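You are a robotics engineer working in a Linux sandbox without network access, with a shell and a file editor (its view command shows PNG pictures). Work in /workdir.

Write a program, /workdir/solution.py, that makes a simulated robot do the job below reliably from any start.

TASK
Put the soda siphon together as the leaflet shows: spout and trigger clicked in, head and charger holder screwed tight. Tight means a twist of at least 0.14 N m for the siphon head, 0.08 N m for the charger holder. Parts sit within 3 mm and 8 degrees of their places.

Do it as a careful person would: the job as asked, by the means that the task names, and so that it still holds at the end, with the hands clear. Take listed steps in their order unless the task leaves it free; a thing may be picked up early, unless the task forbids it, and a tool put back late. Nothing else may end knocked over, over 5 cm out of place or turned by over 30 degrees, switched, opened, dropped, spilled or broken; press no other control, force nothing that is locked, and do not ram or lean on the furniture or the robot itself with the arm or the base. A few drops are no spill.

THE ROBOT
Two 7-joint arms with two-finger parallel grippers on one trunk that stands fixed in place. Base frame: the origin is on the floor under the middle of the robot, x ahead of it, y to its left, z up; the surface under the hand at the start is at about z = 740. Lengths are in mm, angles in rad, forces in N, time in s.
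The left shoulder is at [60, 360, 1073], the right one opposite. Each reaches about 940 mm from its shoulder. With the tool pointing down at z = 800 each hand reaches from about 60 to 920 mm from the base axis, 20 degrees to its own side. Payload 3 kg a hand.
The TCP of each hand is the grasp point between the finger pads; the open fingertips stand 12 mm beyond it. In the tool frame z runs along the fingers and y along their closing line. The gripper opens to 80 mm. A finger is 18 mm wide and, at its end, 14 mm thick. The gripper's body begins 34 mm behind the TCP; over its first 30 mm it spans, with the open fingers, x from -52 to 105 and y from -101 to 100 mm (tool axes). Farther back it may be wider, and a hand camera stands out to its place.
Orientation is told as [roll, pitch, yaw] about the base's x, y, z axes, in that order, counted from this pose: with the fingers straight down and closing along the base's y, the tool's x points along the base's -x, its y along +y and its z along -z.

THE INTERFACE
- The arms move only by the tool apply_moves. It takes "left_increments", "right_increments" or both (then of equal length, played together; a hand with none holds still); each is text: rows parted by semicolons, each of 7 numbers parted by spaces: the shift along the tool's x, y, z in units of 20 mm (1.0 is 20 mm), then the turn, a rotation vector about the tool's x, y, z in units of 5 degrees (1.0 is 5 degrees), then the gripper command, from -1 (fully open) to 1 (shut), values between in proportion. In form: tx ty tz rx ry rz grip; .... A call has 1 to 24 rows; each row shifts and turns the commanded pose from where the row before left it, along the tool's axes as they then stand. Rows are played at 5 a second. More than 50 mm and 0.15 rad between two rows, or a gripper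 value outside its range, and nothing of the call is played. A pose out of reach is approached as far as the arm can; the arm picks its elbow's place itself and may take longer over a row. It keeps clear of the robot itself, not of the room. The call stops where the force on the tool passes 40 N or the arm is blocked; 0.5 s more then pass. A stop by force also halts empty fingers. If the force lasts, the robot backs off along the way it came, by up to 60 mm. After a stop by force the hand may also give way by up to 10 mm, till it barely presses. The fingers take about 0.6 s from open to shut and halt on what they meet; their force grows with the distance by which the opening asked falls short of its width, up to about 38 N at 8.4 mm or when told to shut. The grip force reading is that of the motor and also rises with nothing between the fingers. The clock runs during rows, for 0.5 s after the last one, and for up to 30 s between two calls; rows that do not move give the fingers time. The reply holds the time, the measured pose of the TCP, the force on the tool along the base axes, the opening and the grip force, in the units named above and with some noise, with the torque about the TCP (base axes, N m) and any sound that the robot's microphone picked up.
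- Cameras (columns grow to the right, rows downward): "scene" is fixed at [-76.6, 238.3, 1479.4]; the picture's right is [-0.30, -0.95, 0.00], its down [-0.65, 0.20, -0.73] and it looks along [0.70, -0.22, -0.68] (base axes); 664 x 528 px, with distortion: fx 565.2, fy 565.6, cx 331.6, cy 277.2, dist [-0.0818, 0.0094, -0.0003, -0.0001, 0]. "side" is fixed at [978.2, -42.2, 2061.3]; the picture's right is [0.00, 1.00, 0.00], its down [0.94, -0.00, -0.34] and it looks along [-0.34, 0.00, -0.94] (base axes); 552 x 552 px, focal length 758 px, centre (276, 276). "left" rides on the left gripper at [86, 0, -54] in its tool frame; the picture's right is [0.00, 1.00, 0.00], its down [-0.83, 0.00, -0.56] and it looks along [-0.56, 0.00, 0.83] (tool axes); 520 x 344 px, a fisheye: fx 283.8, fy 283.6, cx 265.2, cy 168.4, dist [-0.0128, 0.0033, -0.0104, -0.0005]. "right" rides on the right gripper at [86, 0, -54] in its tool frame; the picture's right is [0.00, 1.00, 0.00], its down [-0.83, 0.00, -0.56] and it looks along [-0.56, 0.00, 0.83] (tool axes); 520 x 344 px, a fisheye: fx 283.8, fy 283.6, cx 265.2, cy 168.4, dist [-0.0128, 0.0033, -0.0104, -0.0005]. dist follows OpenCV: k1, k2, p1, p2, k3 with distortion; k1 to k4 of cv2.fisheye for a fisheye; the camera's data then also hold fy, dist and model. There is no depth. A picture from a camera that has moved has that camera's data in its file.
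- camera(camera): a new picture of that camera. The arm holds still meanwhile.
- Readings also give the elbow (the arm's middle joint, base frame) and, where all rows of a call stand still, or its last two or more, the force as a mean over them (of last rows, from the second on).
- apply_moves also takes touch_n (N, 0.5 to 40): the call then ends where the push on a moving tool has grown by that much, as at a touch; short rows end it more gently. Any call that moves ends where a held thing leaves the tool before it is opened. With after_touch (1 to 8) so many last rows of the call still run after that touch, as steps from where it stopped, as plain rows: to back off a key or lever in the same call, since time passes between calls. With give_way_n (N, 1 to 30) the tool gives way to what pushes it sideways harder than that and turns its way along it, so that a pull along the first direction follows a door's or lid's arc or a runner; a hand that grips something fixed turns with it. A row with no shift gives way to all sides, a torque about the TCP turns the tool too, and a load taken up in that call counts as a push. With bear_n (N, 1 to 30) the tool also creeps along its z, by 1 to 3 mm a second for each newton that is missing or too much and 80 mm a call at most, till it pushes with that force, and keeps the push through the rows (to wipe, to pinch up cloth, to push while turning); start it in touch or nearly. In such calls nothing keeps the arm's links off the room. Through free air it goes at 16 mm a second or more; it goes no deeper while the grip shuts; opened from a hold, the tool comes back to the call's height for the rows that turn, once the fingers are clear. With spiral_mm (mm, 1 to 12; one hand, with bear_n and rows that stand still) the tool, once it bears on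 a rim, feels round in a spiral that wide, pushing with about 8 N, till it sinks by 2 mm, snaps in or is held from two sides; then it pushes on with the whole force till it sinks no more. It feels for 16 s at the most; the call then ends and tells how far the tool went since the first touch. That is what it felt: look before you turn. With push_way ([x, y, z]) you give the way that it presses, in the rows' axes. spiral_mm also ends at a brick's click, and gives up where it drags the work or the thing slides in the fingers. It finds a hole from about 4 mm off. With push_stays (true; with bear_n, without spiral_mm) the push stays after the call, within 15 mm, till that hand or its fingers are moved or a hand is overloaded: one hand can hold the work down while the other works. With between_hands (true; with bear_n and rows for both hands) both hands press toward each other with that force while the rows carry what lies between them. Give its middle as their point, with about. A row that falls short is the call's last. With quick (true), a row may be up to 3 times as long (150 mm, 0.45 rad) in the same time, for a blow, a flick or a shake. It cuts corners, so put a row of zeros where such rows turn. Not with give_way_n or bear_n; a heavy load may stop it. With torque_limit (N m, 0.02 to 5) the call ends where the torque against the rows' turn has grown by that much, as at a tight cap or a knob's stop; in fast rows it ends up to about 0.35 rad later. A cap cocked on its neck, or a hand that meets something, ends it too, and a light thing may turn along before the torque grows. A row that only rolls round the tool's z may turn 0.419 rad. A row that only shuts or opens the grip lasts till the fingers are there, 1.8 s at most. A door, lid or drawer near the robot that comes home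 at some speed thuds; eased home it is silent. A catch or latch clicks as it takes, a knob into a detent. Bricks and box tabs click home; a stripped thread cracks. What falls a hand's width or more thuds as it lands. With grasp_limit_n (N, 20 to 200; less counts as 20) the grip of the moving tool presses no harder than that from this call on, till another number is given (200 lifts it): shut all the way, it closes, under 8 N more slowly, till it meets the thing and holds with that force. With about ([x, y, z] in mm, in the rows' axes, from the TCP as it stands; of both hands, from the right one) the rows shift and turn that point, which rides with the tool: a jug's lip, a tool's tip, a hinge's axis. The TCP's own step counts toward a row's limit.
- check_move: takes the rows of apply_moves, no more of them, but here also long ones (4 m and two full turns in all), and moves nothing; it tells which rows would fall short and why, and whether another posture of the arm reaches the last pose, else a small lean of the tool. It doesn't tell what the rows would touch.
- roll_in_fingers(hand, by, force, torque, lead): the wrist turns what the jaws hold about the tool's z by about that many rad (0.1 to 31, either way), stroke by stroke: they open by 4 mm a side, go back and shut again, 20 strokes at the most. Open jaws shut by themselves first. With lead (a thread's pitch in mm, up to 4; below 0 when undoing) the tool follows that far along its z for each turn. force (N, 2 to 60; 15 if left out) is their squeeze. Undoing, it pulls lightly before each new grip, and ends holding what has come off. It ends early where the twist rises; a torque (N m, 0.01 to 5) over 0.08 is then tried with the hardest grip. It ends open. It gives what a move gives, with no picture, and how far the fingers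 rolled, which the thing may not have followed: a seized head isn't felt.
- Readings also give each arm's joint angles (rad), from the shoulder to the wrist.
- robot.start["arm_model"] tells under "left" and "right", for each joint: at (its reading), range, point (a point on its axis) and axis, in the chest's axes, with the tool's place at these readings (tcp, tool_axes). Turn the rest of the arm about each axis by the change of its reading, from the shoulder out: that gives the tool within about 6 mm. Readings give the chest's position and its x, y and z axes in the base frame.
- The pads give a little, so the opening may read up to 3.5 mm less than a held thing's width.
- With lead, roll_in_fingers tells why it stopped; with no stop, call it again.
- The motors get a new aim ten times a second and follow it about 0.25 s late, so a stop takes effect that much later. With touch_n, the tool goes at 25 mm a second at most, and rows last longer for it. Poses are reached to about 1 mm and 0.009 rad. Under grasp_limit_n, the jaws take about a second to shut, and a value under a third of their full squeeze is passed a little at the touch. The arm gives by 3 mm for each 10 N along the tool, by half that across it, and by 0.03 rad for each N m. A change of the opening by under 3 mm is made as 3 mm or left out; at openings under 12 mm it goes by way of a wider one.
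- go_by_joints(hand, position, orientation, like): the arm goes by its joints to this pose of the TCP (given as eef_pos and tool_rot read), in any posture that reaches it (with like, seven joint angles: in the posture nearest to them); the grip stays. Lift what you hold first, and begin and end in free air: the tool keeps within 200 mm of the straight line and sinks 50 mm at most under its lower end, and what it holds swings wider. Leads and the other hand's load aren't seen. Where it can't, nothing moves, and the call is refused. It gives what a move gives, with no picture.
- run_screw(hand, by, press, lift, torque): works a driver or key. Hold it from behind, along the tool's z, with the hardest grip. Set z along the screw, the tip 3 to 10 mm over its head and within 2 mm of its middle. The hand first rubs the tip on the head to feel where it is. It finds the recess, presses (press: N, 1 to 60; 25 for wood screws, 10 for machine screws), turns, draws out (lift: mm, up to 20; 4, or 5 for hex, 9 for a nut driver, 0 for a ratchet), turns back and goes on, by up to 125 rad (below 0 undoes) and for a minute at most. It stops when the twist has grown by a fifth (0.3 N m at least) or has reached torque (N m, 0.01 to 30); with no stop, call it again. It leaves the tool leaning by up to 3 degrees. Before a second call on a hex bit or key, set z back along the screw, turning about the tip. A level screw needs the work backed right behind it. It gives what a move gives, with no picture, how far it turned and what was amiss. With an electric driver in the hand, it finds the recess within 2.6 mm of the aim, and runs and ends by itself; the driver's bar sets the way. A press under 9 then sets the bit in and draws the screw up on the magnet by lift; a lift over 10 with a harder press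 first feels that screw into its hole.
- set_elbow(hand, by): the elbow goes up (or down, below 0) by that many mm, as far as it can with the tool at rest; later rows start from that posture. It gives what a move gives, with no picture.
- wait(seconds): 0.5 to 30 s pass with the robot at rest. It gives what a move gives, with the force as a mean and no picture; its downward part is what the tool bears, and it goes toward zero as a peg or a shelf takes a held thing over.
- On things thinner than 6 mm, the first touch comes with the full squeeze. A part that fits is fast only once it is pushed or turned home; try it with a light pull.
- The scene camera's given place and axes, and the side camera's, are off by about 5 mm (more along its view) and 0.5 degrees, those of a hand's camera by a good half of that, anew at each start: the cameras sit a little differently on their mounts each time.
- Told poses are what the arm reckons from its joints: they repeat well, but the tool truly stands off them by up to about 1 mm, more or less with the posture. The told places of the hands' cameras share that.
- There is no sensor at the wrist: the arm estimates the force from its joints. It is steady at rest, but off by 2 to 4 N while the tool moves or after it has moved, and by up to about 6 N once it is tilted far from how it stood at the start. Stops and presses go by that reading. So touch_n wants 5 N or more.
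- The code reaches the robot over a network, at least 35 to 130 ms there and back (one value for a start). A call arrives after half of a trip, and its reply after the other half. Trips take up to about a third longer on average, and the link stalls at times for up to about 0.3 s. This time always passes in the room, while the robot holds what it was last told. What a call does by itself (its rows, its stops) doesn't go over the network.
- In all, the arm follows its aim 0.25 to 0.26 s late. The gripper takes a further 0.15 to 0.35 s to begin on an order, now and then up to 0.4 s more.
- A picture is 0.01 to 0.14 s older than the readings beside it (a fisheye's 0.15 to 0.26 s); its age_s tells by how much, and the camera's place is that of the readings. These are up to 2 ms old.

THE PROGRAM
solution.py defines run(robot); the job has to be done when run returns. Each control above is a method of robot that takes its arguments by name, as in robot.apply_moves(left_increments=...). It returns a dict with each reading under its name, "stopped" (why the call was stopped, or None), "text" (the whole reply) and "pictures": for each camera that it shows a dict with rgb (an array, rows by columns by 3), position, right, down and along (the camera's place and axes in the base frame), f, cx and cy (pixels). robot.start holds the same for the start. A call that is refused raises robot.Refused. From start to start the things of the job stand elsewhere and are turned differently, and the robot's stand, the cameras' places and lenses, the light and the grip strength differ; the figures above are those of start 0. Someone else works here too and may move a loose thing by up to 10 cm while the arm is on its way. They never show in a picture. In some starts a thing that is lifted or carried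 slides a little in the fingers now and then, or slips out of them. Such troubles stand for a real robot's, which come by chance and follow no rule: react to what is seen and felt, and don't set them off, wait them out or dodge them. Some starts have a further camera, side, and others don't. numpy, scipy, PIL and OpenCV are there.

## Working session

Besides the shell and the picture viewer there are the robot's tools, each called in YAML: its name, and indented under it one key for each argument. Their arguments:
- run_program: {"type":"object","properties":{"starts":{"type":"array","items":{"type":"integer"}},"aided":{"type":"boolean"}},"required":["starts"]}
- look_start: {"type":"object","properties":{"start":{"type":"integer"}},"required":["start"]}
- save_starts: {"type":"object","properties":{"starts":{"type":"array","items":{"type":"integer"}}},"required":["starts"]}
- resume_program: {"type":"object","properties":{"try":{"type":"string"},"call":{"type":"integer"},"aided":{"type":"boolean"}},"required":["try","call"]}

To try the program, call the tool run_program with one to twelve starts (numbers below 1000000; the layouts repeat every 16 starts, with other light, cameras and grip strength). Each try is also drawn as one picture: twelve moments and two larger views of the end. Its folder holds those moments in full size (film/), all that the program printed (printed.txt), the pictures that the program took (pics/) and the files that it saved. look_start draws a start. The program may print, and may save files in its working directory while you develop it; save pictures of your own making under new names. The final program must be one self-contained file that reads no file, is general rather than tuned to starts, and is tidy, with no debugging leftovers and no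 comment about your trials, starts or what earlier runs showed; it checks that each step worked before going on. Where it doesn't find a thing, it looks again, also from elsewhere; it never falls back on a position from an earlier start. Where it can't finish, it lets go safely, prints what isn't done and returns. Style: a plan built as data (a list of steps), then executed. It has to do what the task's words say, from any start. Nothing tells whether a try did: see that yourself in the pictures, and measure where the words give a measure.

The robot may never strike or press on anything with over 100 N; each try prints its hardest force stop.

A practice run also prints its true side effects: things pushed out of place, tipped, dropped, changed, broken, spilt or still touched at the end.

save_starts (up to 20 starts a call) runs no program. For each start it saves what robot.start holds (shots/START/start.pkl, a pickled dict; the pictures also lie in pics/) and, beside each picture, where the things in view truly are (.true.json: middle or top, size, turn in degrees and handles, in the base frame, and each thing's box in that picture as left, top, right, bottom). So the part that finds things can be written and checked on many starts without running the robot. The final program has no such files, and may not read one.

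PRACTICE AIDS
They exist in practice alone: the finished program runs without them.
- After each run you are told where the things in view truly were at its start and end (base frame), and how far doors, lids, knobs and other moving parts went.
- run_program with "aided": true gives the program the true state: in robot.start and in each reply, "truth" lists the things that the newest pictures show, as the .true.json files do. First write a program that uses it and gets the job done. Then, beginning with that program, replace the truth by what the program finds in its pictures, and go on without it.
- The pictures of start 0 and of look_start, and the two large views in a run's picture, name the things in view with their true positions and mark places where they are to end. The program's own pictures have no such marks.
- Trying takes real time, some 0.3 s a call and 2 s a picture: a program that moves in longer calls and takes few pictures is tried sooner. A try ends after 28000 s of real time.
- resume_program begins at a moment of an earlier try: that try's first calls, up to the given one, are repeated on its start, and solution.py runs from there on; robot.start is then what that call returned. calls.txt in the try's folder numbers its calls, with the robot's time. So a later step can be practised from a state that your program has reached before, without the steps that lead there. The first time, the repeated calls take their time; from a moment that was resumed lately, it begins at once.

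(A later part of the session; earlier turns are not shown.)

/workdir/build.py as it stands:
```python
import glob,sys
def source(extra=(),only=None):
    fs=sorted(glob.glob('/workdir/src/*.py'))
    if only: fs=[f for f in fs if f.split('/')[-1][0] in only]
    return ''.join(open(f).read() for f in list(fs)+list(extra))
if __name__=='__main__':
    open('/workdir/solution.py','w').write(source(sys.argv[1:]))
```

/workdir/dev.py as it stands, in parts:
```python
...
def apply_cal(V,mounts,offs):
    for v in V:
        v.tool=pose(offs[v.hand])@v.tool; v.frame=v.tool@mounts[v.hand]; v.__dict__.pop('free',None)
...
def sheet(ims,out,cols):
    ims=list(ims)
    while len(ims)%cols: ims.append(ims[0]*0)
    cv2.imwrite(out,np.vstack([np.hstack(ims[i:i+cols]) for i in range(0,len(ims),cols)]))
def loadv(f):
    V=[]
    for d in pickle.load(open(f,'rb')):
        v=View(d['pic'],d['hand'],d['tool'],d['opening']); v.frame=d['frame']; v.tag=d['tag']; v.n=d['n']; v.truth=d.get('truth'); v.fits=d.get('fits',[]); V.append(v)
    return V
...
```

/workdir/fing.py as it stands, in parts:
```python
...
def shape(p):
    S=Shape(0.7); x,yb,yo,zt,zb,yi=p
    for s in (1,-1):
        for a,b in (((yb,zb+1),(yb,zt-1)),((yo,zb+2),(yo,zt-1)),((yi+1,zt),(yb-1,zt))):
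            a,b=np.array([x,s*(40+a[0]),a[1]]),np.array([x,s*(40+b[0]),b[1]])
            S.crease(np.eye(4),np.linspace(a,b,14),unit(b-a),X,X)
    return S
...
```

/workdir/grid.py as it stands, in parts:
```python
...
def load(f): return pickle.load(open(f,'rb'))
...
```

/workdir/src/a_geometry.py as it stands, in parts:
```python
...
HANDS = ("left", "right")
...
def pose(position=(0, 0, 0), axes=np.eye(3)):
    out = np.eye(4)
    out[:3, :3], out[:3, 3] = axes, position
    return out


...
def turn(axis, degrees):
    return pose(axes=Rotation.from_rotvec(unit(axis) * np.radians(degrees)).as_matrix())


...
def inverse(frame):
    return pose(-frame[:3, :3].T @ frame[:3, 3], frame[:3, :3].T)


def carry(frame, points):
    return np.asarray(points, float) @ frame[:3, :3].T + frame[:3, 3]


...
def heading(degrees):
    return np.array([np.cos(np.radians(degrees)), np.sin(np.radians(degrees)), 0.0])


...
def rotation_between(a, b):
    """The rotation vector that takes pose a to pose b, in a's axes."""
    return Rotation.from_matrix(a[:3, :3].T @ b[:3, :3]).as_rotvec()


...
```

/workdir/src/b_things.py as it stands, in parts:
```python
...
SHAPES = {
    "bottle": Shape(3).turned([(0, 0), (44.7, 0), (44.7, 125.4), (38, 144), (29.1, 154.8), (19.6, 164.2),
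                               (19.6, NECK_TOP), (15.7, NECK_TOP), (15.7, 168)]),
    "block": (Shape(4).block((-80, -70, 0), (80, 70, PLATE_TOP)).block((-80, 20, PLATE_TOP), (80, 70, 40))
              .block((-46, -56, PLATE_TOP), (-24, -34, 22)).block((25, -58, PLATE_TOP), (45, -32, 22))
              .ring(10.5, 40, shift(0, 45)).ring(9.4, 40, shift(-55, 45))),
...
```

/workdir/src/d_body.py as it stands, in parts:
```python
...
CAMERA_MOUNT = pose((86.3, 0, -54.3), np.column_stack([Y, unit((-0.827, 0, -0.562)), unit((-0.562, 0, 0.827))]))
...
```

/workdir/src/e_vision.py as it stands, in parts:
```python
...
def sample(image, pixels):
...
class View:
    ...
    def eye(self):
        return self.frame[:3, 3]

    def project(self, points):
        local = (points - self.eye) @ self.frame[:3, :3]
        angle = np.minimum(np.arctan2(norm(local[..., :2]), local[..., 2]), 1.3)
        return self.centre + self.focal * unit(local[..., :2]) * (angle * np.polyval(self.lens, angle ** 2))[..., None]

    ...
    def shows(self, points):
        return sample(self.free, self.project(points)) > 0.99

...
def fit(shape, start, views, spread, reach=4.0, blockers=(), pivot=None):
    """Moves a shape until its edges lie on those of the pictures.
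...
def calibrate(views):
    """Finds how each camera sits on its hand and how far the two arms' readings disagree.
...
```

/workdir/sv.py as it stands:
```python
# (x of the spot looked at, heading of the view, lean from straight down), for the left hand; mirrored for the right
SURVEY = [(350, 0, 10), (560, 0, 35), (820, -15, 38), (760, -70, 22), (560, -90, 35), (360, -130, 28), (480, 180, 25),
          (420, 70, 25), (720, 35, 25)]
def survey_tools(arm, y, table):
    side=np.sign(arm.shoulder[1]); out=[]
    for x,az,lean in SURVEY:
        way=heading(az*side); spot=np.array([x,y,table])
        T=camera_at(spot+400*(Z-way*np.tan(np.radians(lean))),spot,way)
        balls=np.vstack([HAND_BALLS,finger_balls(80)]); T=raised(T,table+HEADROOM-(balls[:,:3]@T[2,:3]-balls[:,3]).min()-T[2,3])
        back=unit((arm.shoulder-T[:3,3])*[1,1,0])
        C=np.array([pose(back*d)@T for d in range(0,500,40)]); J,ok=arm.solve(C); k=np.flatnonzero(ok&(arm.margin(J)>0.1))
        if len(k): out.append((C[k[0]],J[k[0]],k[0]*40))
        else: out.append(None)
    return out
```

run_program:
  starts: [16,17,18,19,20,21,22,23,24,25,26,27]
  aided: true

```text
start 16: the program ran to its end; ended at 80 s after 63 calls; force stops 0; side effects: none; picture: runs/016_start16/film.png
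truly, at the start (base frame, mm): siphon bottle middle [427.0, -111.0, 830.0], turned -120.0 degrees; white filler sleeve middle [829.0, 1.0, 771.0], turned -67.0 degrees; orange seal middle [298.0, 92.0, 744.0], turned 74.0 degrees; dip tube middle [635.0, -50.0, 839.0], turned -180.0 degrees; soda charger middle [804.0, -128.0, 772.0], turned -177.0 degrees; siphon head middle [300.0, -86.0, 768.0], turned 92.0 degrees; steel spout middle [537.0, -16.0, 746.0], turned -73.0 degrees; red trigger middle [495.0, 44.0, 747.0], turned 82.0 degrees; charger holder middle [397.0, 15.0, 755.0], turned 147.0 degrees; leaflet middle [612.0, -330.0, 873.0], turned -179.0 degrees; drying block middle [690.0, -5.0, 760.0], turned -180.0 degrees; leaflet middle [500.0, -541.0, 873.0], turned 0.0 degrees
truly, at the end (base frame, mm): siphon bottle middle [427.0, -111.0, 830.0], turned -120.0 degrees; white filler sleeve middle [829.0, 1.0, 771.0], turned -67.0 degrees; orange seal middle [298.0, 92.0, 744.0], turned 74.0 degrees; dip tube middle [635.0, -50.0, 839.0], turned -180.0 degrees; soda charger middle [804.0, -128.0, 772.0], turned -177.0 degrees; siphon head middle [300.0, -86.0, 768.0], turned 92.0 degrees; steel spout middle [537.0, -16.0, 746.0], turned -73.0 degrees; red trigger middle [495.0, 44.0, 747.0], turned 82.0 degrees; charger holder middle [397.0, 15.0, 755.0], turned 147.0 degrees

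start 17: the program ran to its end; ended at 79 s after 63 calls; force stops 0; side effects: none; picture: runs/016_start17/film.png
truly, at the start (base frame, mm): siphon bottle middle [406.0, -205.0, 830.0], turned -24.0 degrees; white filler sleeve middle [703.0, 20.0, 779.0], turned 53.0 degrees; orange seal middle [424.0, 54.0, 744.0], turned 110.0 degrees; dip tube middle [585.0, -32.0, 839.0], turned 179.0 degrees; soda charger middle [668.0, -107.0, 772.0], turned 144.0 degrees; siphon head middle [485.0, -29.0, 768.0], turned -128.0 degrees; steel spout middle [568.0, -143.0, 746.0], turned 67.0 degrees; red trigger middle [636.0, -176.0, 747.0], turned -139.0 degrees; charger holder middle [378.0, -51.0, 755.0], turned -68.0 degrees; leaflet middle [500.0, -541.0, 873.0], turned 0.0 degrees; leaflet middle [708.0, -328.0, 873.0], turned 179.0 degrees; drying block middle [640.0, 12.0, 760.0], turned 179.0 degrees
truly, at the end (base frame, mm): siphon bottle middle [406.0, -205.0, 830.0], turned -24.0 degrees; white filler sleeve middle [703.0, 20.0, 779.0], turned 53.0 degrees; orange seal middle [424.0, 54.0, 744.0], turned 110.0 degrees; dip tube middle [585.0, -32.0, 839.0], turned 179.0 degrees; soda charger middle [668.0, -107.0, 772.0], turned 144.0 degrees; siphon head middle [485.0, -29.0, 768.0], turned -128.0 degrees; steel spout middle [568.0, -143.0, 746.0], turned 67.0 degrees; red trigger middle [636.0, -176.0, 747.0], turned -139.0 degrees; charger holder middle [378.0, -51.0, 755.0], turned -68.0 degrees

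start 18: the program ran to its end; ended at 87 s after 63 calls; force stops 0; side effects: none; picture: runs/016_start18/film.png
truly, at the start (base frame, mm): siphon bottle middle [449.0, -78.0, 830.0], turned -7.0 degrees; white filler sleeve middle [573.0, 82.0, 771.0], turned 54.0 degrees; orange seal middle [565.0, -111.0, 744.0], turned -15.0 degrees; dip tube middle [690.0, 28.0, 839.0], turned 178.0 degrees; soda charger middle [632.0, -47.0, 772.0], turned 53.0 degrees; siphon head middle [562.0, -11.0, 768.0], turned 169.0 degrees; steel spout middle [867.0, -62.0, 746.0], turned -136.0 degrees; red trigger middle [668.0, 121.0, 755.0], turned 153.0 degrees; charger holder middle [478.0, 57.0, 755.0], turned -70.0 degrees; leaflet middle [699.0, -271.0, 873.0], turned 177.0 degrees; leaflet middle [550.0, -491.0, 873.0], turned 0.0 degrees; drying block middle [747.0, 71.0, 760.0], turned 178.0 degrees
truly, at the end (base frame, mm): siphon bottle middle [449.0, -78.0, 830.0], turned -7.0 degrees; white filler sleeve middle [573.0, 82.0, 771.0], turned 54.0 degrees; orange seal middle [565.0, -111.0, 744.0], turned -15.0 degrees; dip tube middle [690.0, 28.0, 839.0], turned 178.0 degrees; soda charger middle [632.0, -47.0, 772.0], turned 53.0 degrees; siphon head middle [562.0, -11.0, 768.0], turned 169.0 degrees; steel spout middle [867.0, -62.0, 746.0], turned -136.0 degrees; red trigger middle [668.0, 121.0, 755.0], turned 153.0 degrees; charger holder middle [478.0, 57.0, 755.0], turned -70.0 degrees

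start 19: the program ran to its end; ended at 86 s after 63 calls; force stops 0; side effects: none; picture: runs/016_start19/film.png
truly, at the start (base frame, mm): siphon bottle middle [502.0, -147.0, 830.0], turned -169.0 degrees; white filler sleeve middle [628.0, -214.0, 771.0], turned -174.0 degrees; orange seal middle [851.0, -56.0, 744.0], turned -63.0 degrees; dip tube middle [608.0, -86.0, 839.0], turned 176.0 degrees; soda charger middle [693.0, -185.0, 772.0], turned -114.0 degrees; siphon head middle [364.0, -129.0, 768.0], turned 18.0 degrees; steel spout middle [589.0, 10.0, 752.0], turned 172.0 degrees; red trigger middle [628.0, -160.0, 747.0], turned -95.0 degrees; charger holder middle [281.0, -49.0, 755.0], turned 65.0 degrees; leaflet middle [697.0, -348.0, 873.0], turned 180.0 degrees; drying block middle [666.0, -45.0, 760.0], turned 176.0 degrees; leaflet middle [500.0, -591.0, 873.0], turned 0.0 degrees
truly, at the end (base frame, mm): siphon bottle middle [502.0, -147.0, 830.0], turned -169.0 degrees; white filler sleeve middle [628.0, -214.0, 771.0], turned -174.0 degrees; orange seal middle [851.0, -56.0, 744.0], turned -63.0 degrees; dip tube middle [608.0, -86.0, 839.0], turned 176.0 degrees; soda charger middle [693.0, -185.0, 772.0], turned -114.0 degrees; siphon head middle [364.0, -129.0, 768.0], turned 18.0 degrees; steel spout middle [589.0, 10.0, 752.0], turned 172.0 degrees; red trigger middle [628.0, -160.0, 747.0], turned -95.0 degrees; charger holder middle [281.0, -49.0, 755.0], turned 65.0 degrees

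start 20: the program ran to its end; ended at 84 s after 62 calls; force stops 0; side effects: none; picture: runs/016_start20/film.png
truly, at the start (base frame, mm): siphon bottle middle [413.0, -42.0, 830.0], turned -35.0 degrees; white filler sleeve middle [516.0, 91.0, 771.0], turned 86.0 degrees; orange seal middle [299.0, 49.0, 744.0], turned 80.0 degrees; dip tube middle [609.0, 35.0, 839.0], turned 178.0 degrees; soda charger middle [815.0, 106.0, 772.0], turned 34.0 degrees; siphon head middle [406.0, 98.0, 768.0], turned 180.0 degrees; steel spout middle [571.0, 134.0, 746.0], turned 84.0 degrees; red trigger middle [654.0, -41.0, 747.0], turned 61.0 degrees; charger holder middle [252.0, 120.0, 755.0], turned 22.0 degrees; leaflet middle [716.0, -207.0, 873.0], turned -177.0 degrees; drying block middle [666.0, 78.0, 760.0], turned 178.0 degrees
truly, at the end (base frame, mm): siphon bottle middle [413.0, -42.0, 830.0], turned -35.0 degrees; white filler sleeve middle [516.0, 91.0, 771.0], turned 86.0 degrees; orange seal middle [299.0, 49.0, 744.0], turned 80.0 degrees; dip tube middle [609.0, 35.0, 839.0], turned 178.0 degrees; soda charger middle [815.0, 106.0, 772.0], turned 34.0 degrees; siphon head middle [406.0, 98.0, 768.0], turned 180.0 degrees; steel spout middle [571.0, 134.0, 746.0], turned 84.0 degrees; red trigger middle [654.0, -41.0, 747.0], turned 61.0 degrees; charger holder middle [252.0, 120.0, 755.0], turned 22.0 degrees

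start 21: the program ran to its end; ended at 83 s after 63 calls; force stops 0; side effects: none; picture: runs/016_start21/film.png
truly, at the start (base frame, mm): siphon bottle middle [514.0, -101.0, 830.0], turned -1.0 degrees; white filler sleeve middle [825.0, -94.0, 771.0], turned -126.0 degrees; orange seal middle [639.0, -197.0, 744.0], turned -31.0 degrees; dip tube middle [633.0, -113.0, 839.0], turned -172.0 degrees; soda charger middle [729.0, -174.0, 772.0], turned -154.0 degrees; siphon head middle [398.0, -156.0, 768.0], turned -103.0 degrees; steel spout middle [771.0, 30.0, 746.0], turned 126.0 degrees; red trigger middle [456.0, -8.0, 747.0], turned 176.0 degrees; charger holder middle [275.0, -101.0, 755.0], turned 177.0 degrees; leaflet middle [695.0, -352.0, 873.0], turned -177.0 degrees; leaflet middle [500.0, -591.0, 873.0], turned 0.0 degrees; drying block middle [681.0, -61.0, 760.0], turned -172.0 degrees
truly, at the end (base frame, mm): siphon bottle middle [514.0, -101.0, 830.0], turned -1.0 degrees; white filler sleeve middle [825.0, -94.0, 771.0], turned -126.0 degrees; orange seal middle [639.0, -197.0, 744.0], turned -31.0 degrees; dip tube middle [633.0, -113.0, 839.0], turned -172.0 degrees; soda charger middle [729.0, -174.0, 772.0], turned -154.0 degrees; siphon head middle [398.0, -156.0, 768.0], turned -103.0 degrees; steel spout middle [771.0, 30.0, 746.0], turned 126.0 degrees; red trigger middle [456.0, -8.0, 747.0], turned 176.0 degrees; charger holder middle [275.0, -101.0, 755.0], turned 177.0 degrees

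start 22: the program ran to its end; ended at 79 s after 62 calls; force stops 0; side effects: none; picture: runs/016_start22/film.png
truly, at the start (base frame, mm): siphon bottle middle [375.0, 58.0, 830.0], turned -76.0 degrees; white filler sleeve middle [648.0, -43.0, 771.0], turned -98.0 degrees; orange seal middle [466.0, -31.0, 744.0], turned -130.0 degrees; dip tube middle [701.0, 24.0, 839.0], turned 179.0 degrees; soda charger middle [627.0, 130.0, 772.0], turned -124.0 degrees; siphon head middle [559.0, -10.0, 768.0], turned 137.0 degrees; steel spout middle [810.0, -101.0, 746.0], turned -17.0 degrees; red trigger middle [654.0, -110.0, 747.0], turned -119.0 degrees; charger holder middle [599.0, 73.0, 755.0], turned -177.0 degrees; leaflet middle [730.0, -263.0, 873.0], turned 178.0 degrees; leaflet middle [550.0, -491.0, 873.0], turned 0.0 degrees
truly, at the end (base frame, mm): siphon bottle middle [375.0, 58.0, 830.0], turned -76.0 degrees; white filler sleeve middle [648.0, -43.0, 771.0], turned -98.0 degrees; orange seal middle [466.0, -31.0, 744.0], turned -130.0 degrees; dip tube middle [701.0, 24.0, 839.0], turned 179.0 degrees; soda charger middle [627.0, 130.0, 772.0], turned -124.0 degrees; siphon head middle [559.0, -10.0, 768.0], turned 137.0 degrees; steel spout middle [810.0, -101.0, 746.0], turned -17.0 degrees; red trigger middle [654.0, -110.0, 747.0], turned -119.0 degrees; charger holder middle [599.0, 73.0, 755.0], turned -177.0 degrees

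start 23: the program ran to its end; ended at 83 s after 63 calls; force stops 0; side effects: none; picture: runs/016_start23/film.png
truly, at the start (base frame, mm): siphon bottle middle [574.0, -194.0, 830.0], turned -63.0 degrees; white filler sleeve middle [688.0, -222.0, 771.0], turned 32.0 degrees; orange seal middle [461.0, -259.0, 744.0], turned 168.0 degrees; dip tube middle [685.0, -150.0, 839.0], turned -180.0 degrees; soda charger middle [622.0, -23.0, 772.0], turned -1.0 degrees; siphon head middle [341.0, -288.0, 768.0], turned -41.0 degrees; steel spout middle [891.0, -177.0, 746.0], turned -80.0 degrees; red trigger middle [561.0, -64.0, 747.0], turned 37.0 degrees; charger holder middle [367.0, -88.0, 755.0], turned -148.0 degrees; leaflet middle [695.0, -391.0, 873.0], turned 179.0 degrees; leaflet middle [550.0, -641.0, 873.0], turned 0.0 degrees
truly, at the end (base frame, mm): siphon bottle middle [574.0, -194.0, 830.0], turned -63.0 degrees; white filler sleeve middle [688.0, -222.0, 771.0], turned 32.0 degrees; orange seal middle [461.0, -259.0, 744.0], turned 168.0 degrees; dip tube middle [685.0, -150.0, 839.0], turned -180.0 degrees; soda charger middle [622.0, -23.0, 772.0], turned -1.0 degrees; siphon head middle [341.0, -288.0, 768.0], turned -41.0 degrees; steel spout middle [891.0, -177.0, 746.0], turned -80.0 degrees; red trigger middle [561.0, -64.0, 747.0], turned 37.0 degrees; charger holder middle [367.0, -88.0, 755.0], turned -148.0 degrees

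start 24: the program ran to its end; ended at 82 s after 63 calls; force stops 0; side effects: none; picture: runs/016_start24/film.png
truly, at the start (base frame, mm): siphon bottle middle [297.0, -63.0, 830.0], turned -91.0 degrees; white filler sleeve middle [796.0, -50.0, 771.0], turned 89.0 degrees; orange seal middle [482.0, -32.0, 744.0], turned 90.0 degrees; dip tube middle [579.0, -81.0, 839.0], turned 170.0 degrees; soda charger middle [840.0, 65.0, 772.0], turned -179.0 degrees; siphon head middle [405.0, 17.0, 768.0], turned 16.0 degrees; steel spout middle [791.0, 43.0, 746.0], turned -95.0 degrees; red trigger middle [638.0, -165.0, 747.0], turned 109.0 degrees; charger holder middle [465.0, -136.0, 755.0], turned 74.0 degrees; leaflet middle [697.0, -308.0, 873.0], turned 178.0 degrees; leaflet middle [500.0, -541.0, 873.0], turned 0.0 degrees; drying block middle [641.0, -45.0, 760.0], turned 170.0 degrees
truly, at the end (base frame, mm): siphon bottle middle [297.0, -63.0, 830.0], turned -91.0 degrees; white filler sleeve middle [796.0, -50.0, 771.0], turned 89.0 degrees; orange seal middle [482.0, -32.0, 744.0], turned 90.0 degrees; dip tube middle [579.0, -81.0, 839.0], turned 170.0 degrees; soda charger middle [840.0, 65.0, 772.0], turned -179.0 degrees; siphon head middle [405.0, 17.0, 768.0], turned 16.0 degrees; steel spout middle [791.0, 43.0, 746.0], turned -95.0 degrees; red trigger middle [638.0, -165.0, 747.0], turned 109.0 degrees; charger holder middle [465.0, -136.0, 755.0], turned 74.0 degrees

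start 25: the program ran to its end; ended at 86 s after 63 calls; force stops 0; side effects: none; picture: runs/016_start25/film.png
truly, at the start (base frame, mm): siphon bottle middle [337.0, -31.0, 830.0], turned -38.0 degrees; white filler sleeve middle [618.0, 88.0, 779.0], turned -66.0 degrees; orange seal middle [492.0, -50.0, 744.0], turned -157.0 degrees; dip tube middle [654.0, -1.0, 839.0], turned -168.0 degrees; soda charger middle [707.0, -65.0, 772.0], turned 27.0 degrees; siphon head middle [498.0, 22.0, 768.0], turned 104.0 degrees; steel spout middle [517.0, 97.0, 746.0], turned 133.0 degrees; red trigger middle [728.0, 70.0, 755.0], turned 34.0 degrees; charger holder middle [337.0, 106.0, 755.0], turned 176.0 degrees; leaflet middle [667.0, -262.0, 873.0], turned -175.0 degrees; leaflet middle [500.0, -491.0, 873.0], turned 0.0 degrees; drying block middle [698.0, 54.0, 760.0], turned -168.0 degrees
truly, at the end (base frame, mm): siphon bottle middle [337.0, -31.0, 830.0], turned -38.0 degrees; white filler sleeve middle [618.0, 88.0, 779.0], turned -66.0 degrees; orange seal middle [492.0, -50.0, 744.0], turned -157.0 degrees; dip tube middle [654.0, -1.0, 839.0], turned -168.0 degrees; soda charger middle [707.0, -65.0, 772.0], turned 27.0 degrees; siphon head middle [498.0, 22.0, 768.0], turned 104.0 degrees; steel spout middle [517.0, 97.0, 746.0], turned 133.0 degrees; red trigger middle [728.0, 70.0, 755.0], turned 34.0 degrees; charger holder middle [337.0, 106.0, 755.0], turned 176.0 degrees

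start 26: the program ran to its end; ended at 84 s after 63 calls; force stops 0; side effects: none; picture: runs/016_start26/film.png
truly, at the start (base frame, mm): siphon bottle middle [504.0, -292.0, 830.0], turned -30.0 degrees; white filler sleeve middle [585.0, -95.0, 771.0], turned 15.0 degrees; orange seal middle [651.0, -256.0, 744.0], turned 24.0 degrees; dip tube middle [759.0, -133.0, 839.0], turned 160.0 degrees; soda charger middle [820.0, -233.0, 772.0], turned 83.0 degrees; siphon head middle [466.0, -133.0, 768.0], turned -179.0 degrees; steel spout middle [691.0, -166.0, 746.0], turned 30.0 degrees; red trigger middle [791.0, -81.0, 755.0], turned -20.0 degrees; charger holder middle [558.0, -172.0, 755.0], turned 91.0 degrees; leaflet middle [600.0, -641.0, 873.0], turned 0.0 degrees; leaflet middle [810.0, -399.0, 873.0], turned 180.0 degrees
truly, at the end (base frame, mm): siphon bottle middle [504.0, -292.0, 830.0], turned -30.0 degrees; white filler sleeve middle [585.0, -95.0, 771.0], turned 15.0 degrees; orange seal middle [651.0, -256.0, 744.0], turned 24.0 degrees; dip tube middle [759.0, -133.0, 839.0], turned 160.0 degrees; soda charger middle [820.0, -233.0, 772.0], turned 83.0 degrees; siphon head middle [466.0, -133.0, 768.0], turned -179.0 degrees; steel spout middle [691.0, -166.0, 746.0], turned 30.0 degrees; red trigger middle [791.0, -81.0, 755.0], turned -20.0 degrees; charger holder middle [558.0, -172.0, 755.0], turned 91.0 degrees

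start 27: the program ran to its end; ended at 83 s after 63 calls; force stops 0; side effects: none; picture: runs/016_start27/film.png
truly, at the start (base frame, mm): siphon bottle middle [449.0, -24.0, 830.0], turned 17.0 degrees; white filler sleeve middle [809.0, -21.0, 771.0], turned -93.0 degrees; orange seal middle [319.0, -11.0, 744.0], turned 53.0 degrees; dip tube middle [635.0, 0.0, 839.0], turned 180.0 degrees; soda charger middle [611.0, -86.0, 772.0], turned 3.0 degrees; siphon head middle [415.0, 99.0, 768.0], turned -70.0 degrees; steel spout middle [830.0, 53.0, 746.0], turned 16.0 degrees; red trigger middle [722.0, -93.0, 747.0], turned 176.0 degrees; charger holder middle [521.0, 104.0, 755.0], turned 7.0 degrees; leaflet middle [691.0, -250.0, 873.0], turned -180.0 degrees; leaflet middle [500.0, -491.0, 873.0], turned 0.0 degrees; drying block middle [690.0, 45.0, 760.0], turned 180.0 degrees
truly, at the end (base frame, mm): siphon bottle middle [449.0, -24.0, 830.0], turned 17.0 degrees; white filler sleeve middle [809.0, -21.0, 771.0], turned -93.0 degrees; orange seal middle [319.0, -11.0, 744.0], turned 53.0 degrees; dip tube middle [635.0, 0.0, 839.0], turned 180.0 degrees; soda charger middle [611.0, -86.0, 772.0], turned 3.0 degrees; siphon head middle [415.0, 99.0, 768.0], turned -70.0 degrees; steel spout middle [830.0, 53.0, 746.0], turned 16.0 degrees; red trigger middle [722.0, -93.0, 747.0], turned 176.0 degrees; charger holder middle [521.0, 104.0, 755.0], turned 7.0 degrees
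```

run_program:
  starts: [28,29,30,31]
  aided: true

```text
start 28: the program ran to its end; ended at 80 s after 62 calls; force stops 0; side effects: none; picture: runs/017_start28/film.png
truly, at the start (base frame, mm): siphon bottle middle [636.0, 0.0, 830.0], turned -135.0 degrees; white filler sleeve middle [585.0, -70.0, 771.0], turned -27.0 degrees; orange seal middle [717.0, 37.0, 744.0], turned -91.0 degrees; dip tube middle [679.0, 142.0, 839.0], turned -144.0 degrees; soda charger middle [780.0, 18.0, 772.0], turned -143.0 degrees; siphon head middle [550.0, 79.0, 768.0], turned -38.0 degrees; steel spout middle [589.0, 181.0, 749.0], turned -144.0 degrees; red trigger middle [795.0, 116.0, 747.0], turned 45.0 degrees; charger holder middle [496.0, -119.0, 755.0], turned -85.0 degrees; drying block middle [697.0, 211.0, 760.0], turned -144.0 degrees
truly, at the end (base frame, mm): siphon bottle middle [636.0, 0.0, 830.0], turned -135.0 degrees; white filler sleeve middle [585.0, -70.0, 771.0], turned -27.0 degrees; orange seal middle [717.0, 37.0, 744.0], turned -91.0 degrees; dip tube middle [679.0, 142.0, 839.0], turned -144.0 degrees; soda charger middle [780.0, 18.0, 772.0], turned -143.0 degrees; siphon head middle [550.0, 79.0, 768.0], turned -38.0 degrees; steel spout middle [589.0, 181.0, 749.0], turned -144.0 degrees; red trigger middle [795.0, 116.0, 747.0], turned 45.0 degrees; charger holder middle [496.0, -119.0, 755.0], turned -85.0 degrees

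start 29: the program ran to its end; ended at 81 s after 64 calls; force stops 0; side effects: none; picture: runs/017_start29/film.png
truly, at the start (base frame, mm): siphon bottle middle [583.0, -45.0, 830.0], turned -150.0 degrees; white filler sleeve middle [876.0, -107.0, 771.0], turned -115.0 degrees; orange seal middle [784.0, -126.0, 744.0], turned 113.0 degrees; dip tube middle [685.0, -50.0, 839.0], turned 180.0 degrees; soda charger middle [474.0, -67.0, 772.0], turned -42.0 degrees; siphon head middle [379.0, 14.0, 768.0], turned 48.0 degrees; steel spout middle [862.0, 54.0, 746.0], turned 55.0 degrees; red trigger middle [437.0, -139.0, 747.0], turned 55.0 degrees; charger holder middle [583.0, 48.0, 755.0], turned -1.0 degrees; leaflet middle [757.0, -273.0, 873.0], turned -180.0 degrees; drying block middle [740.0, -5.0, 760.0], turned 180.0 degrees; leaflet middle [550.0, -541.0, 873.0], turned 0.0 degrees
truly, at the end (base frame, mm): siphon bottle middle [583.0, -45.0, 830.0], turned -150.0 degrees; white filler sleeve middle [876.0, -107.0, 771.0], turned -115.0 degrees; orange seal middle [784.0, -126.0, 744.0], turned 113.0 degrees; dip tube middle [685.0, -50.0, 839.0], turned 180.0 degrees; soda charger middle [474.0, -67.0, 772.0], turned -42.0 degrees; siphon head middle [379.0, 14.0, 768.0], turned 48.0 degrees; steel spout middle [862.0, 54.0, 746.0], turned 55.0 degrees; red trigger middle [437.0, -139.0, 747.0], turned 55.0 degrees; charger holder middle [583.0, 48.0, 755.0], turned -1.0 degrees

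start 30: the program ran to its end; ended at 81 s after 63 calls; force stops 0; side effects: none; picture: runs/017_start30/film.png
truly, at the start (base frame, mm): siphon bottle middle [510.0, 324.0, 830.0], turned 22.0 degrees; white filler sleeve middle [445.0, 192.0, 771.0], turned 163.0 degrees; orange seal middle [648.0, 405.0, 744.0], turned -3.0 degrees; dip tube middle [567.0, 462.0, 839.0], turned -138.0 degrees; soda charger middle [695.0, 436.0, 772.0], turned 109.0 degrees; siphon head middle [437.0, 434.0, 768.0], turned -56.0 degrees; steel spout middle [668.0, 637.0, 746.0], turned 64.0 degrees; red trigger middle [515.0, 512.0, 755.0], turned -117.0 degrees; charger holder middle [271.0, 253.0, 755.0], turned 139.0 degrees; drying block middle [578.0, 533.0, 760.0], turned -138.0 degrees
truly, at the end (base frame, mm): siphon bottle middle [510.0, 324.0, 830.0], turned 22.0 degrees; white filler sleeve middle [445.0, 192.0, 771.0], turned 163.0 degrees; orange seal middle [648.0, 405.0, 744.0], turned -3.0 degrees; dip tube middle [567.0, 462.0, 839.0], turned -138.0 degrees; soda charger middle [695.0, 436.0, 772.0], turned 109.0 degrees; siphon head middle [437.0, 434.0, 768.0], turned -56.0 degrees; steel spout middle [668.0, 637.0, 746.0], turned 64.0 degrees; red trigger middle [515.0, 512.0, 755.0], turned -117.0 degrees; charger holder middle [271.0, 253.0, 755.0], turned 139.0 degrees

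start 31: the program ran to its end; ended at 86 s after 63 calls; force stops 0; side effects: none; picture: runs/017_start31/film.png
truly, at the start (base frame, mm): siphon bottle middle [458.0, -22.0, 830.0], turned 49.0 degrees; white filler sleeve middle [850.0, -98.0, 771.0], turned -56.0 degrees; orange seal middle [634.0, -96.0, 744.0], turned 41.0 degrees; dip tube middle [725.0, -4.0, 839.0], turned -179.0 degrees; soda charger middle [713.0, -115.0, 772.0], turned -24.0 degrees; siphon head middle [331.0, 32.0, 768.0], turned 168.0 degrees; steel spout middle [610.0, 119.0, 746.0], turned 23.0 degrees; red trigger middle [637.0, 22.0, 747.0], turned 131.0 degrees; charger holder middle [511.0, 103.0, 755.0], turned -63.0 degrees; leaflet middle [741.0, -264.0, 873.0], turned -176.0 degrees; leaflet middle [550.0, -491.0, 873.0], turned 0.0 degrees
truly, at the end (base frame, mm): siphon bottle middle [458.0, -22.0, 830.0], turned 49.0 degrees; white filler sleeve middle [850.0, -98.0, 771.0], turned -56.0 degrees; orange seal middle [634.0, -96.0, 744.0], turned 41.0 degrees; dip tube middle [725.0, -4.0, 839.0], turned -179.0 degrees; soda charger middle [713.0, -115.0, 772.0], turned -24.0 degrees; siphon head middle [331.0, 32.0, 768.0], turned 168.0 degrees; steel spout middle [610.0, 119.0, 746.0], turned 23.0 degrees; red trigger middle [637.0, 22.0, 747.0], turned 131.0 degrees; charger holder middle [511.0, 103.0, 755.0], turned -63.0 degrees
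```

```bash
cd /workdir && ls runs | tail -5
python3 - <<'E'
from dev import *
V=loadv('runs/016_start25/data.pkl')
sheet([cv2.resize(v.rgb[:,:,::-1],None,fx=0.95,fy=0.95,interpolation=cv2.INTER_AREA) for v in V],'v/sv25.png',4)
E
```

```text
016_start27
017_start28
017_start29
017_start30
017_start31
```

View /workdir/v/sv25.png

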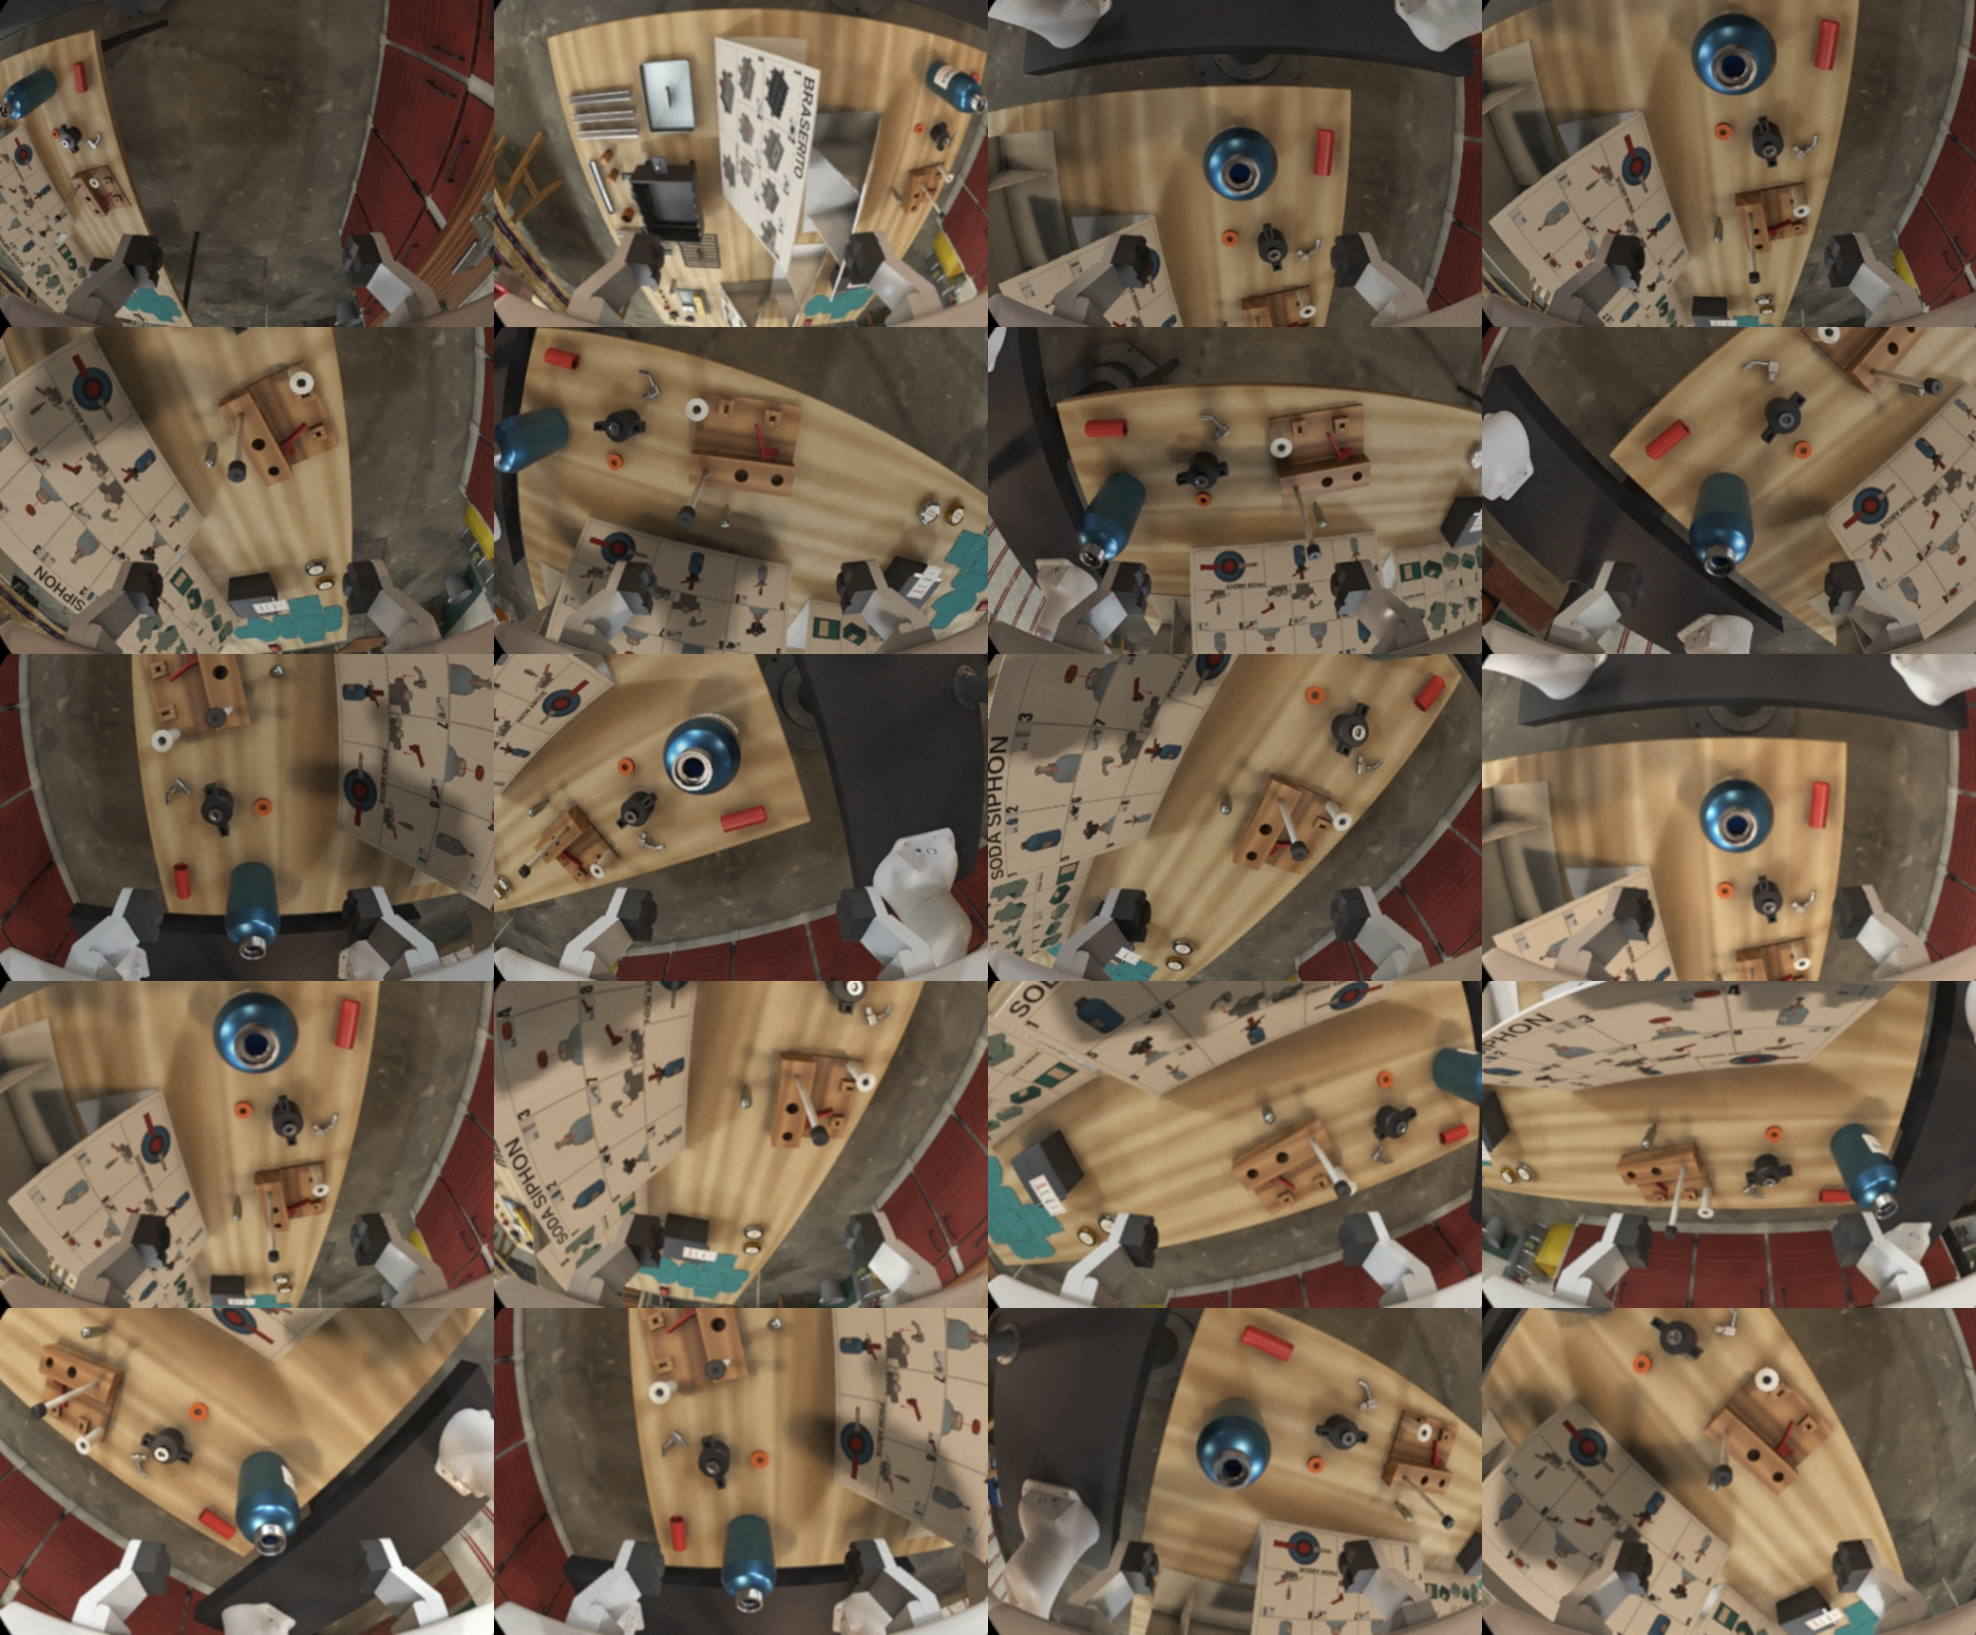

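```bash
cd /workdir && cat >> dev.py <<'E'
NAMES={'siphon bottle':'bottle','white filler sleeve':'sleeve','orange seal':'seal','dip tube':'tube','soda charger':'charger','siphon head':'head','steel spout':'spout','red trigger':'trigger','charger holder':'holder','drying block':'block'}
def survey_file(s): return glob.glob(f'/workdir/runs/01[67]_start{s}/data.pkl')[0]
def survey(s):
    import os
    V=loadv(survey_file(s)); f=f'/workdir/v/cal{s}.pkl'
    if not os.path.exists(f): pickle.dump(calibrate(V),open(f,'wb'))
    m,o,spots=pickle.load(open(f,'rb')); apply_cal(V,m,o); T={}
    for v in V:
        for t in v.truth or []: T[NAMES.get(t['name'],t['name']+str(round(t['yaw'],-1)))]=t
    return V,T,spots
E
python3 - <<'E'
from dev import *
for s in range(16,32):
    t=time.time(); V,T,sp=survey(s); m,o,_=pickle.load(open(f'v/cal{s}.pkl','rb'))
    out=''
    for h in HANDS:
        d=inverse(CAMERA_MOUNT)@m[h]; out+=f' {d[:3,3]} {np.degrees(rotation_between(np.eye(4),d))}'
    r=[]
    for n in ('sleeve','seal','charger','bottle'):
        c=T[n]['centre']; P=pose((c[0],c[1],T[n]['foot_top_z'][0])); f=fit(SHAPES[n],P,V[2:],(3,3,3,0,0,0),2); r.append(f"{(f.place-P)[2,3]:.1f}/{f.score:.2f}")
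    print(s,round(time.time()-t,1),len(sp),out,o['left']*2,*r)
E
```

```text
16 5.4 3120  [ 1.22 -2.3   1.58] [-0.07  0.05 -0.01] [  1.3    0.66 -10.52] [0.06 0.15 0.28] [ 1.4   0.05 -0.49] 0.6/0.66 0.6/0.79 1.2/0.79 -0.3/0.64
17 5.3 2784  [1.27 2.74 1.96] [-0.15 -0.03 -0.27] [0.07 2.91 0.33] [-0.11  0.1  -0.2 ] [ 0.32 -1.19 -0.56] 1.3/0.65 -0.1/0.78 1.7/0.73 -0.8/0.59
18 5.0 2780  [-1.44 -2.05  0.49] [-0.19 -0.02  0.18] [-2.47  1.45 -1.78] [ 0.13  0.37 -0.18] [ 1.41 -0.81  0.11] 1.6/0.65 -0.1/0.62 1.3/0.74 -0.4/0.59
19 4.7 2478  [ 0.34 -0.72 -3.63] [ 0.18 -0.06 -0.01] [1.32 2.89 5.57] [ 0.08 -0.08 -0.08] [ 0.05  0.62 -0.04] 0.8/0.66 -0.8/0.76 0.1/0.63 -1.0/0.59
20 5.0 2867  [ 1.98 -2.14  4.78] [ 0.12 -0.12  0.08] [ 0.39  3.   -1.23] [0.1  0.21 0.11] [-0.21 -0.88  0.16] 0.4/0.68 -0.9/0.67 -0.5/0.80 -2.1/0.61
21 5.4 3042  [ 0.22  0.99 -3.21] [-0.41  0.11 -0.08] [ 0.49  2.48 -3.57] [0.12 0.21 0.11] [-0.05 -1.13  0.14] 2.0/0.67 0.7/0.73 1.2/0.70 0.1/0.62
22 5.1 2768  [ 0.57  0.93 -0.84] [0.14 0.24 0.23] [ 3.18  2.46 -2.49] [-0.24  0.07 -0.08] [1.05 1.58 0.25] 1.4/0.70 -0.7/0.75 1.4/0.67 -1.6/0.63
23 5.2 2628  [-2.53  0.23  1.31] [-0.02  0.16 -0.32] [ 4.39  3.13 -0.84] [-0.11 -0.   -0.17] [ 1.01 -0.96  0.46] 1.8/0.64 0.0/0.79 1.7/0.65 -0.2/0.61
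24 4.8 2975  [-3.74  3.23 -7.57] [-0.11 -0.1   0.14] [-0.55  2.43  4.06] [-0.07 -0.02  0.3 ] [ 1.1  -0.17 -0.23] 1.0/0.69 0.1/0.79 1.1/0.79 -0.7/0.64
25 4.9 3167  [ 0.89 -1.45 -4.99] [ 0.23 -0.1   0.26] [-3.63 -1.61 -4.94] [-0.21  0.04 -0.07] [-1.73 -0.36 -0.08] 2.2/0.69 0.4/0.74 1.1/0.65 -0.4/0.58
26 4.7 2011  [ 1.19 -0.21 -2.48] [ 0.23  0.09 -0.23] [-0.8   2.04 -2.04] [-0.13 -0.14 -0.06] [-1.47 -0.41  0.27] 1.3/0.67 0.1/0.66 0.8/0.73 -0.4/0.62
27 4.9 2554  [0.37 2.43 1.16] [ 0.03 -0.11 -0.12] [-0.34 -0.75  0.45] [-0.17  0.22  0.12] [ 0.26  1.39 -0.18] 0.8/0.67 0.8/0.63 0.4/0.66 -0.3/0.62
28 4.5 2034  [1.25 1.43 2.95] [ 0.07  0.03 -0.29] [ 1.02 -0.25 -2.62] [0.08 0.04 0.3 ] [ 0.92  0.5  -0.08] 2.1/0.64 1.0/0.50 -0.4/0.48 -0.5/0.55
29 4.7 2376  [ 1.74  0.15 -1.28] [-0.06 -0.1  -0.05] [-1.14  2.03 -0.94] [0.15 0.32 0.08] [ 1.45  0.21 -0.26] 1.8/0.64 0.9/0.69 1.0/0.66 -0.7/0.56
30 4.6 2554  [-0.55 -0.95 -1.74] [-0.35  0.18  0.07] [2.76 1.11 2.07] [-0.39  0.13  0.01] [ 0.04 -0.9   0.16] 0.4/0.69 -0.8/0.72 0.3/0.66 -0.8/0.57
31 4.7 2990  [ 0.46 -0.01 -5.31] [ 0.09  0.16 -0.14] [ 0.16 -0.32  0.01] [ 0.01 -0.07  0.34] [ 1.23 -0.26  0.26] 0.8/0.66 -0.4/0.75 0.0/0.67 -1.0/0.64
```

```bash
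cd /workdir && cat > cs.py <<'E'
from dev import *
S={}
for s in range(16,32):
    V,T,sp=survey(s)
    cen=np.array([T[n]['centre'] for n in T if n in SHAPES])
    ring=np.array([c+45*heading(a) for c in cen for a in range(0,360,30)]); ring[:,2]=740
    for v in V[2:]:
        ok=v.shows(ring)
        if ok.sum()<10: continue
        w=np.median(sample(v.smooth,v.project(ring[ok])),0); S.setdefault('wood',[]).append(np.r_[w,w])
        for n in T:
            if n not in SHAPES: continue
            c=np.array(T[n]['centre'],float)
            if n=='seal': c=c+[10,0,5]
            if n=='sleeve': c=c+[10,0,31]
            if n=='tube': c=c+[0,0,85]
            if n=='head': c=c+[17,0,10]
            if n=='block': c=carry(pose(c)@turn(Z,T[n]['yaw']),(28,45,20))
            if v.shows(c[None])[0]: S.setdefault(n,[]).append(np.r_[sample(v.smooth,v.project(c[None]))[0],w])
for n,a in S.items():
    a=np.array(a); L=np.log(a+8); u=L[:,0]-L[:,1]; w=L[:,1]-L[:,2]; l=L[:,0]-L[:,3]; u0=L[:,3]-L[:,4]; w0=L[:,4]-L[:,5]
    q=lambda x:np.percentile(x,[10,25,50,75,90])
    print(n.ljust(8),len(a),'u',q(u),'v',q(w),'l',q(l) if n!='wood' else q(a[:,0]))
E
python3 cs.py
```

```text
wood     288 u [0.2  0.22 0.24 0.26 0.29] v [0.28 0.31 0.34 0.36 0.38] l [141.5  151.81 162.26 174.16 187.7 ]
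bottle   237 u [-0.45 -0.39 -0.35 -0.31 -0.24] v [-0.25 -0.2  -0.16 -0.12 -0.07] l [-1.29 -1.2  -1.07 -0.88 -0.44]
seal     236 u [0.45 0.6  0.64 0.68 0.7 ] v [0.38 0.49 0.55 0.59 0.62] l [-0.23  0.06  0.12  0.17  0.22]
head     240 u [0.01 0.04 0.08 0.11 0.15] v [0.01 0.04 0.07 0.11 0.14] l [-1.07 -0.99 -0.79 -0.5  -0.33]
spout    221 u [0.12 0.19 0.22 0.24 0.27] v [0.23 0.28 0.31 0.34 0.36] l [-0.36 -0.25 -0.15 -0.04  0.03]
trigger  235 u [0.2  0.24 0.28 0.34 0.44] v [0.24 0.28 0.32 0.36 0.39] l [-0.48 -0.39 -0.23 -0.11 -0.01]
holder   235 u [0.74 0.83 0.93 1.01 1.04] v [0.09 0.12 0.15 0.18 0.2 ] l [-0.02  0.05  0.11  0.16  0.19]
sleeve   212 u [0.01 0.03 0.04 0.06 0.07] v [0.04 0.06 0.08 0.09 0.11] l [0.19 0.24 0.3  0.34 0.38]
tube     183 u [0.   0.03 0.08 0.11 0.14] v [-0.01  0.03  0.07  0.09  0.12] l [-1.03 -0.9  -0.78 -0.64 -0.5 ]
charger  224 u [0.08 0.15 0.18 0.2  0.23] v [0.19 0.28 0.32 0.35 0.37] l [-0.53 -0.45 -0.4  -0.34 -0.28]
block    238 u [0.18 0.24 0.27 0.3  0.32] v [0.26 0.31 0.38 0.41 0.44] l [-0.12  0.04  0.08  0.11  0.15]
```

```bash
cd /workdir && cat > or1.py <<'E'
from dev import *
def ortho(V,lo,hi,z,step=2.5):
    g=np.stack(np.meshgrid(np.arange(lo[0],hi[0],step),np.arange(lo[1],hi[1],step)),-1); P=np.dstack([g,np.full(g.shape[:2],z)]).astype(np.float32)
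    C=[]
    for v in V:
        px=v.project(P); c=sample(v.smooth,px); c[sample(v.free,px)<0.99]=np.nan; C.append(c)
    C=np.sort(np.array(C),0); n=np.isfinite(C[...,0]).sum(0)
    return np.nan_to_num(np.take_along_axis(C,(n//2).clip(0,len(V)-1)[None,...,None],0)[0])
ims=[]
for s in (25,29,28):
    V,T,sp=survey(s); y=T['bottle']['centre'][1]; t=time.time()
    for z in (7,32,58): ims.append(cv2.resize(ortho(V,(180,y-280),(1000,y+320),740+z)[::-1,:,::-1].astype(np.uint8),None,fx=2,fy=2))
    print(time.time()-t)
sheet(ims,'v/or1.png',3)
E
python3 or1.py
```

```text
1.6130647659301758
1.4830050468444824
1.5484955310821533
```

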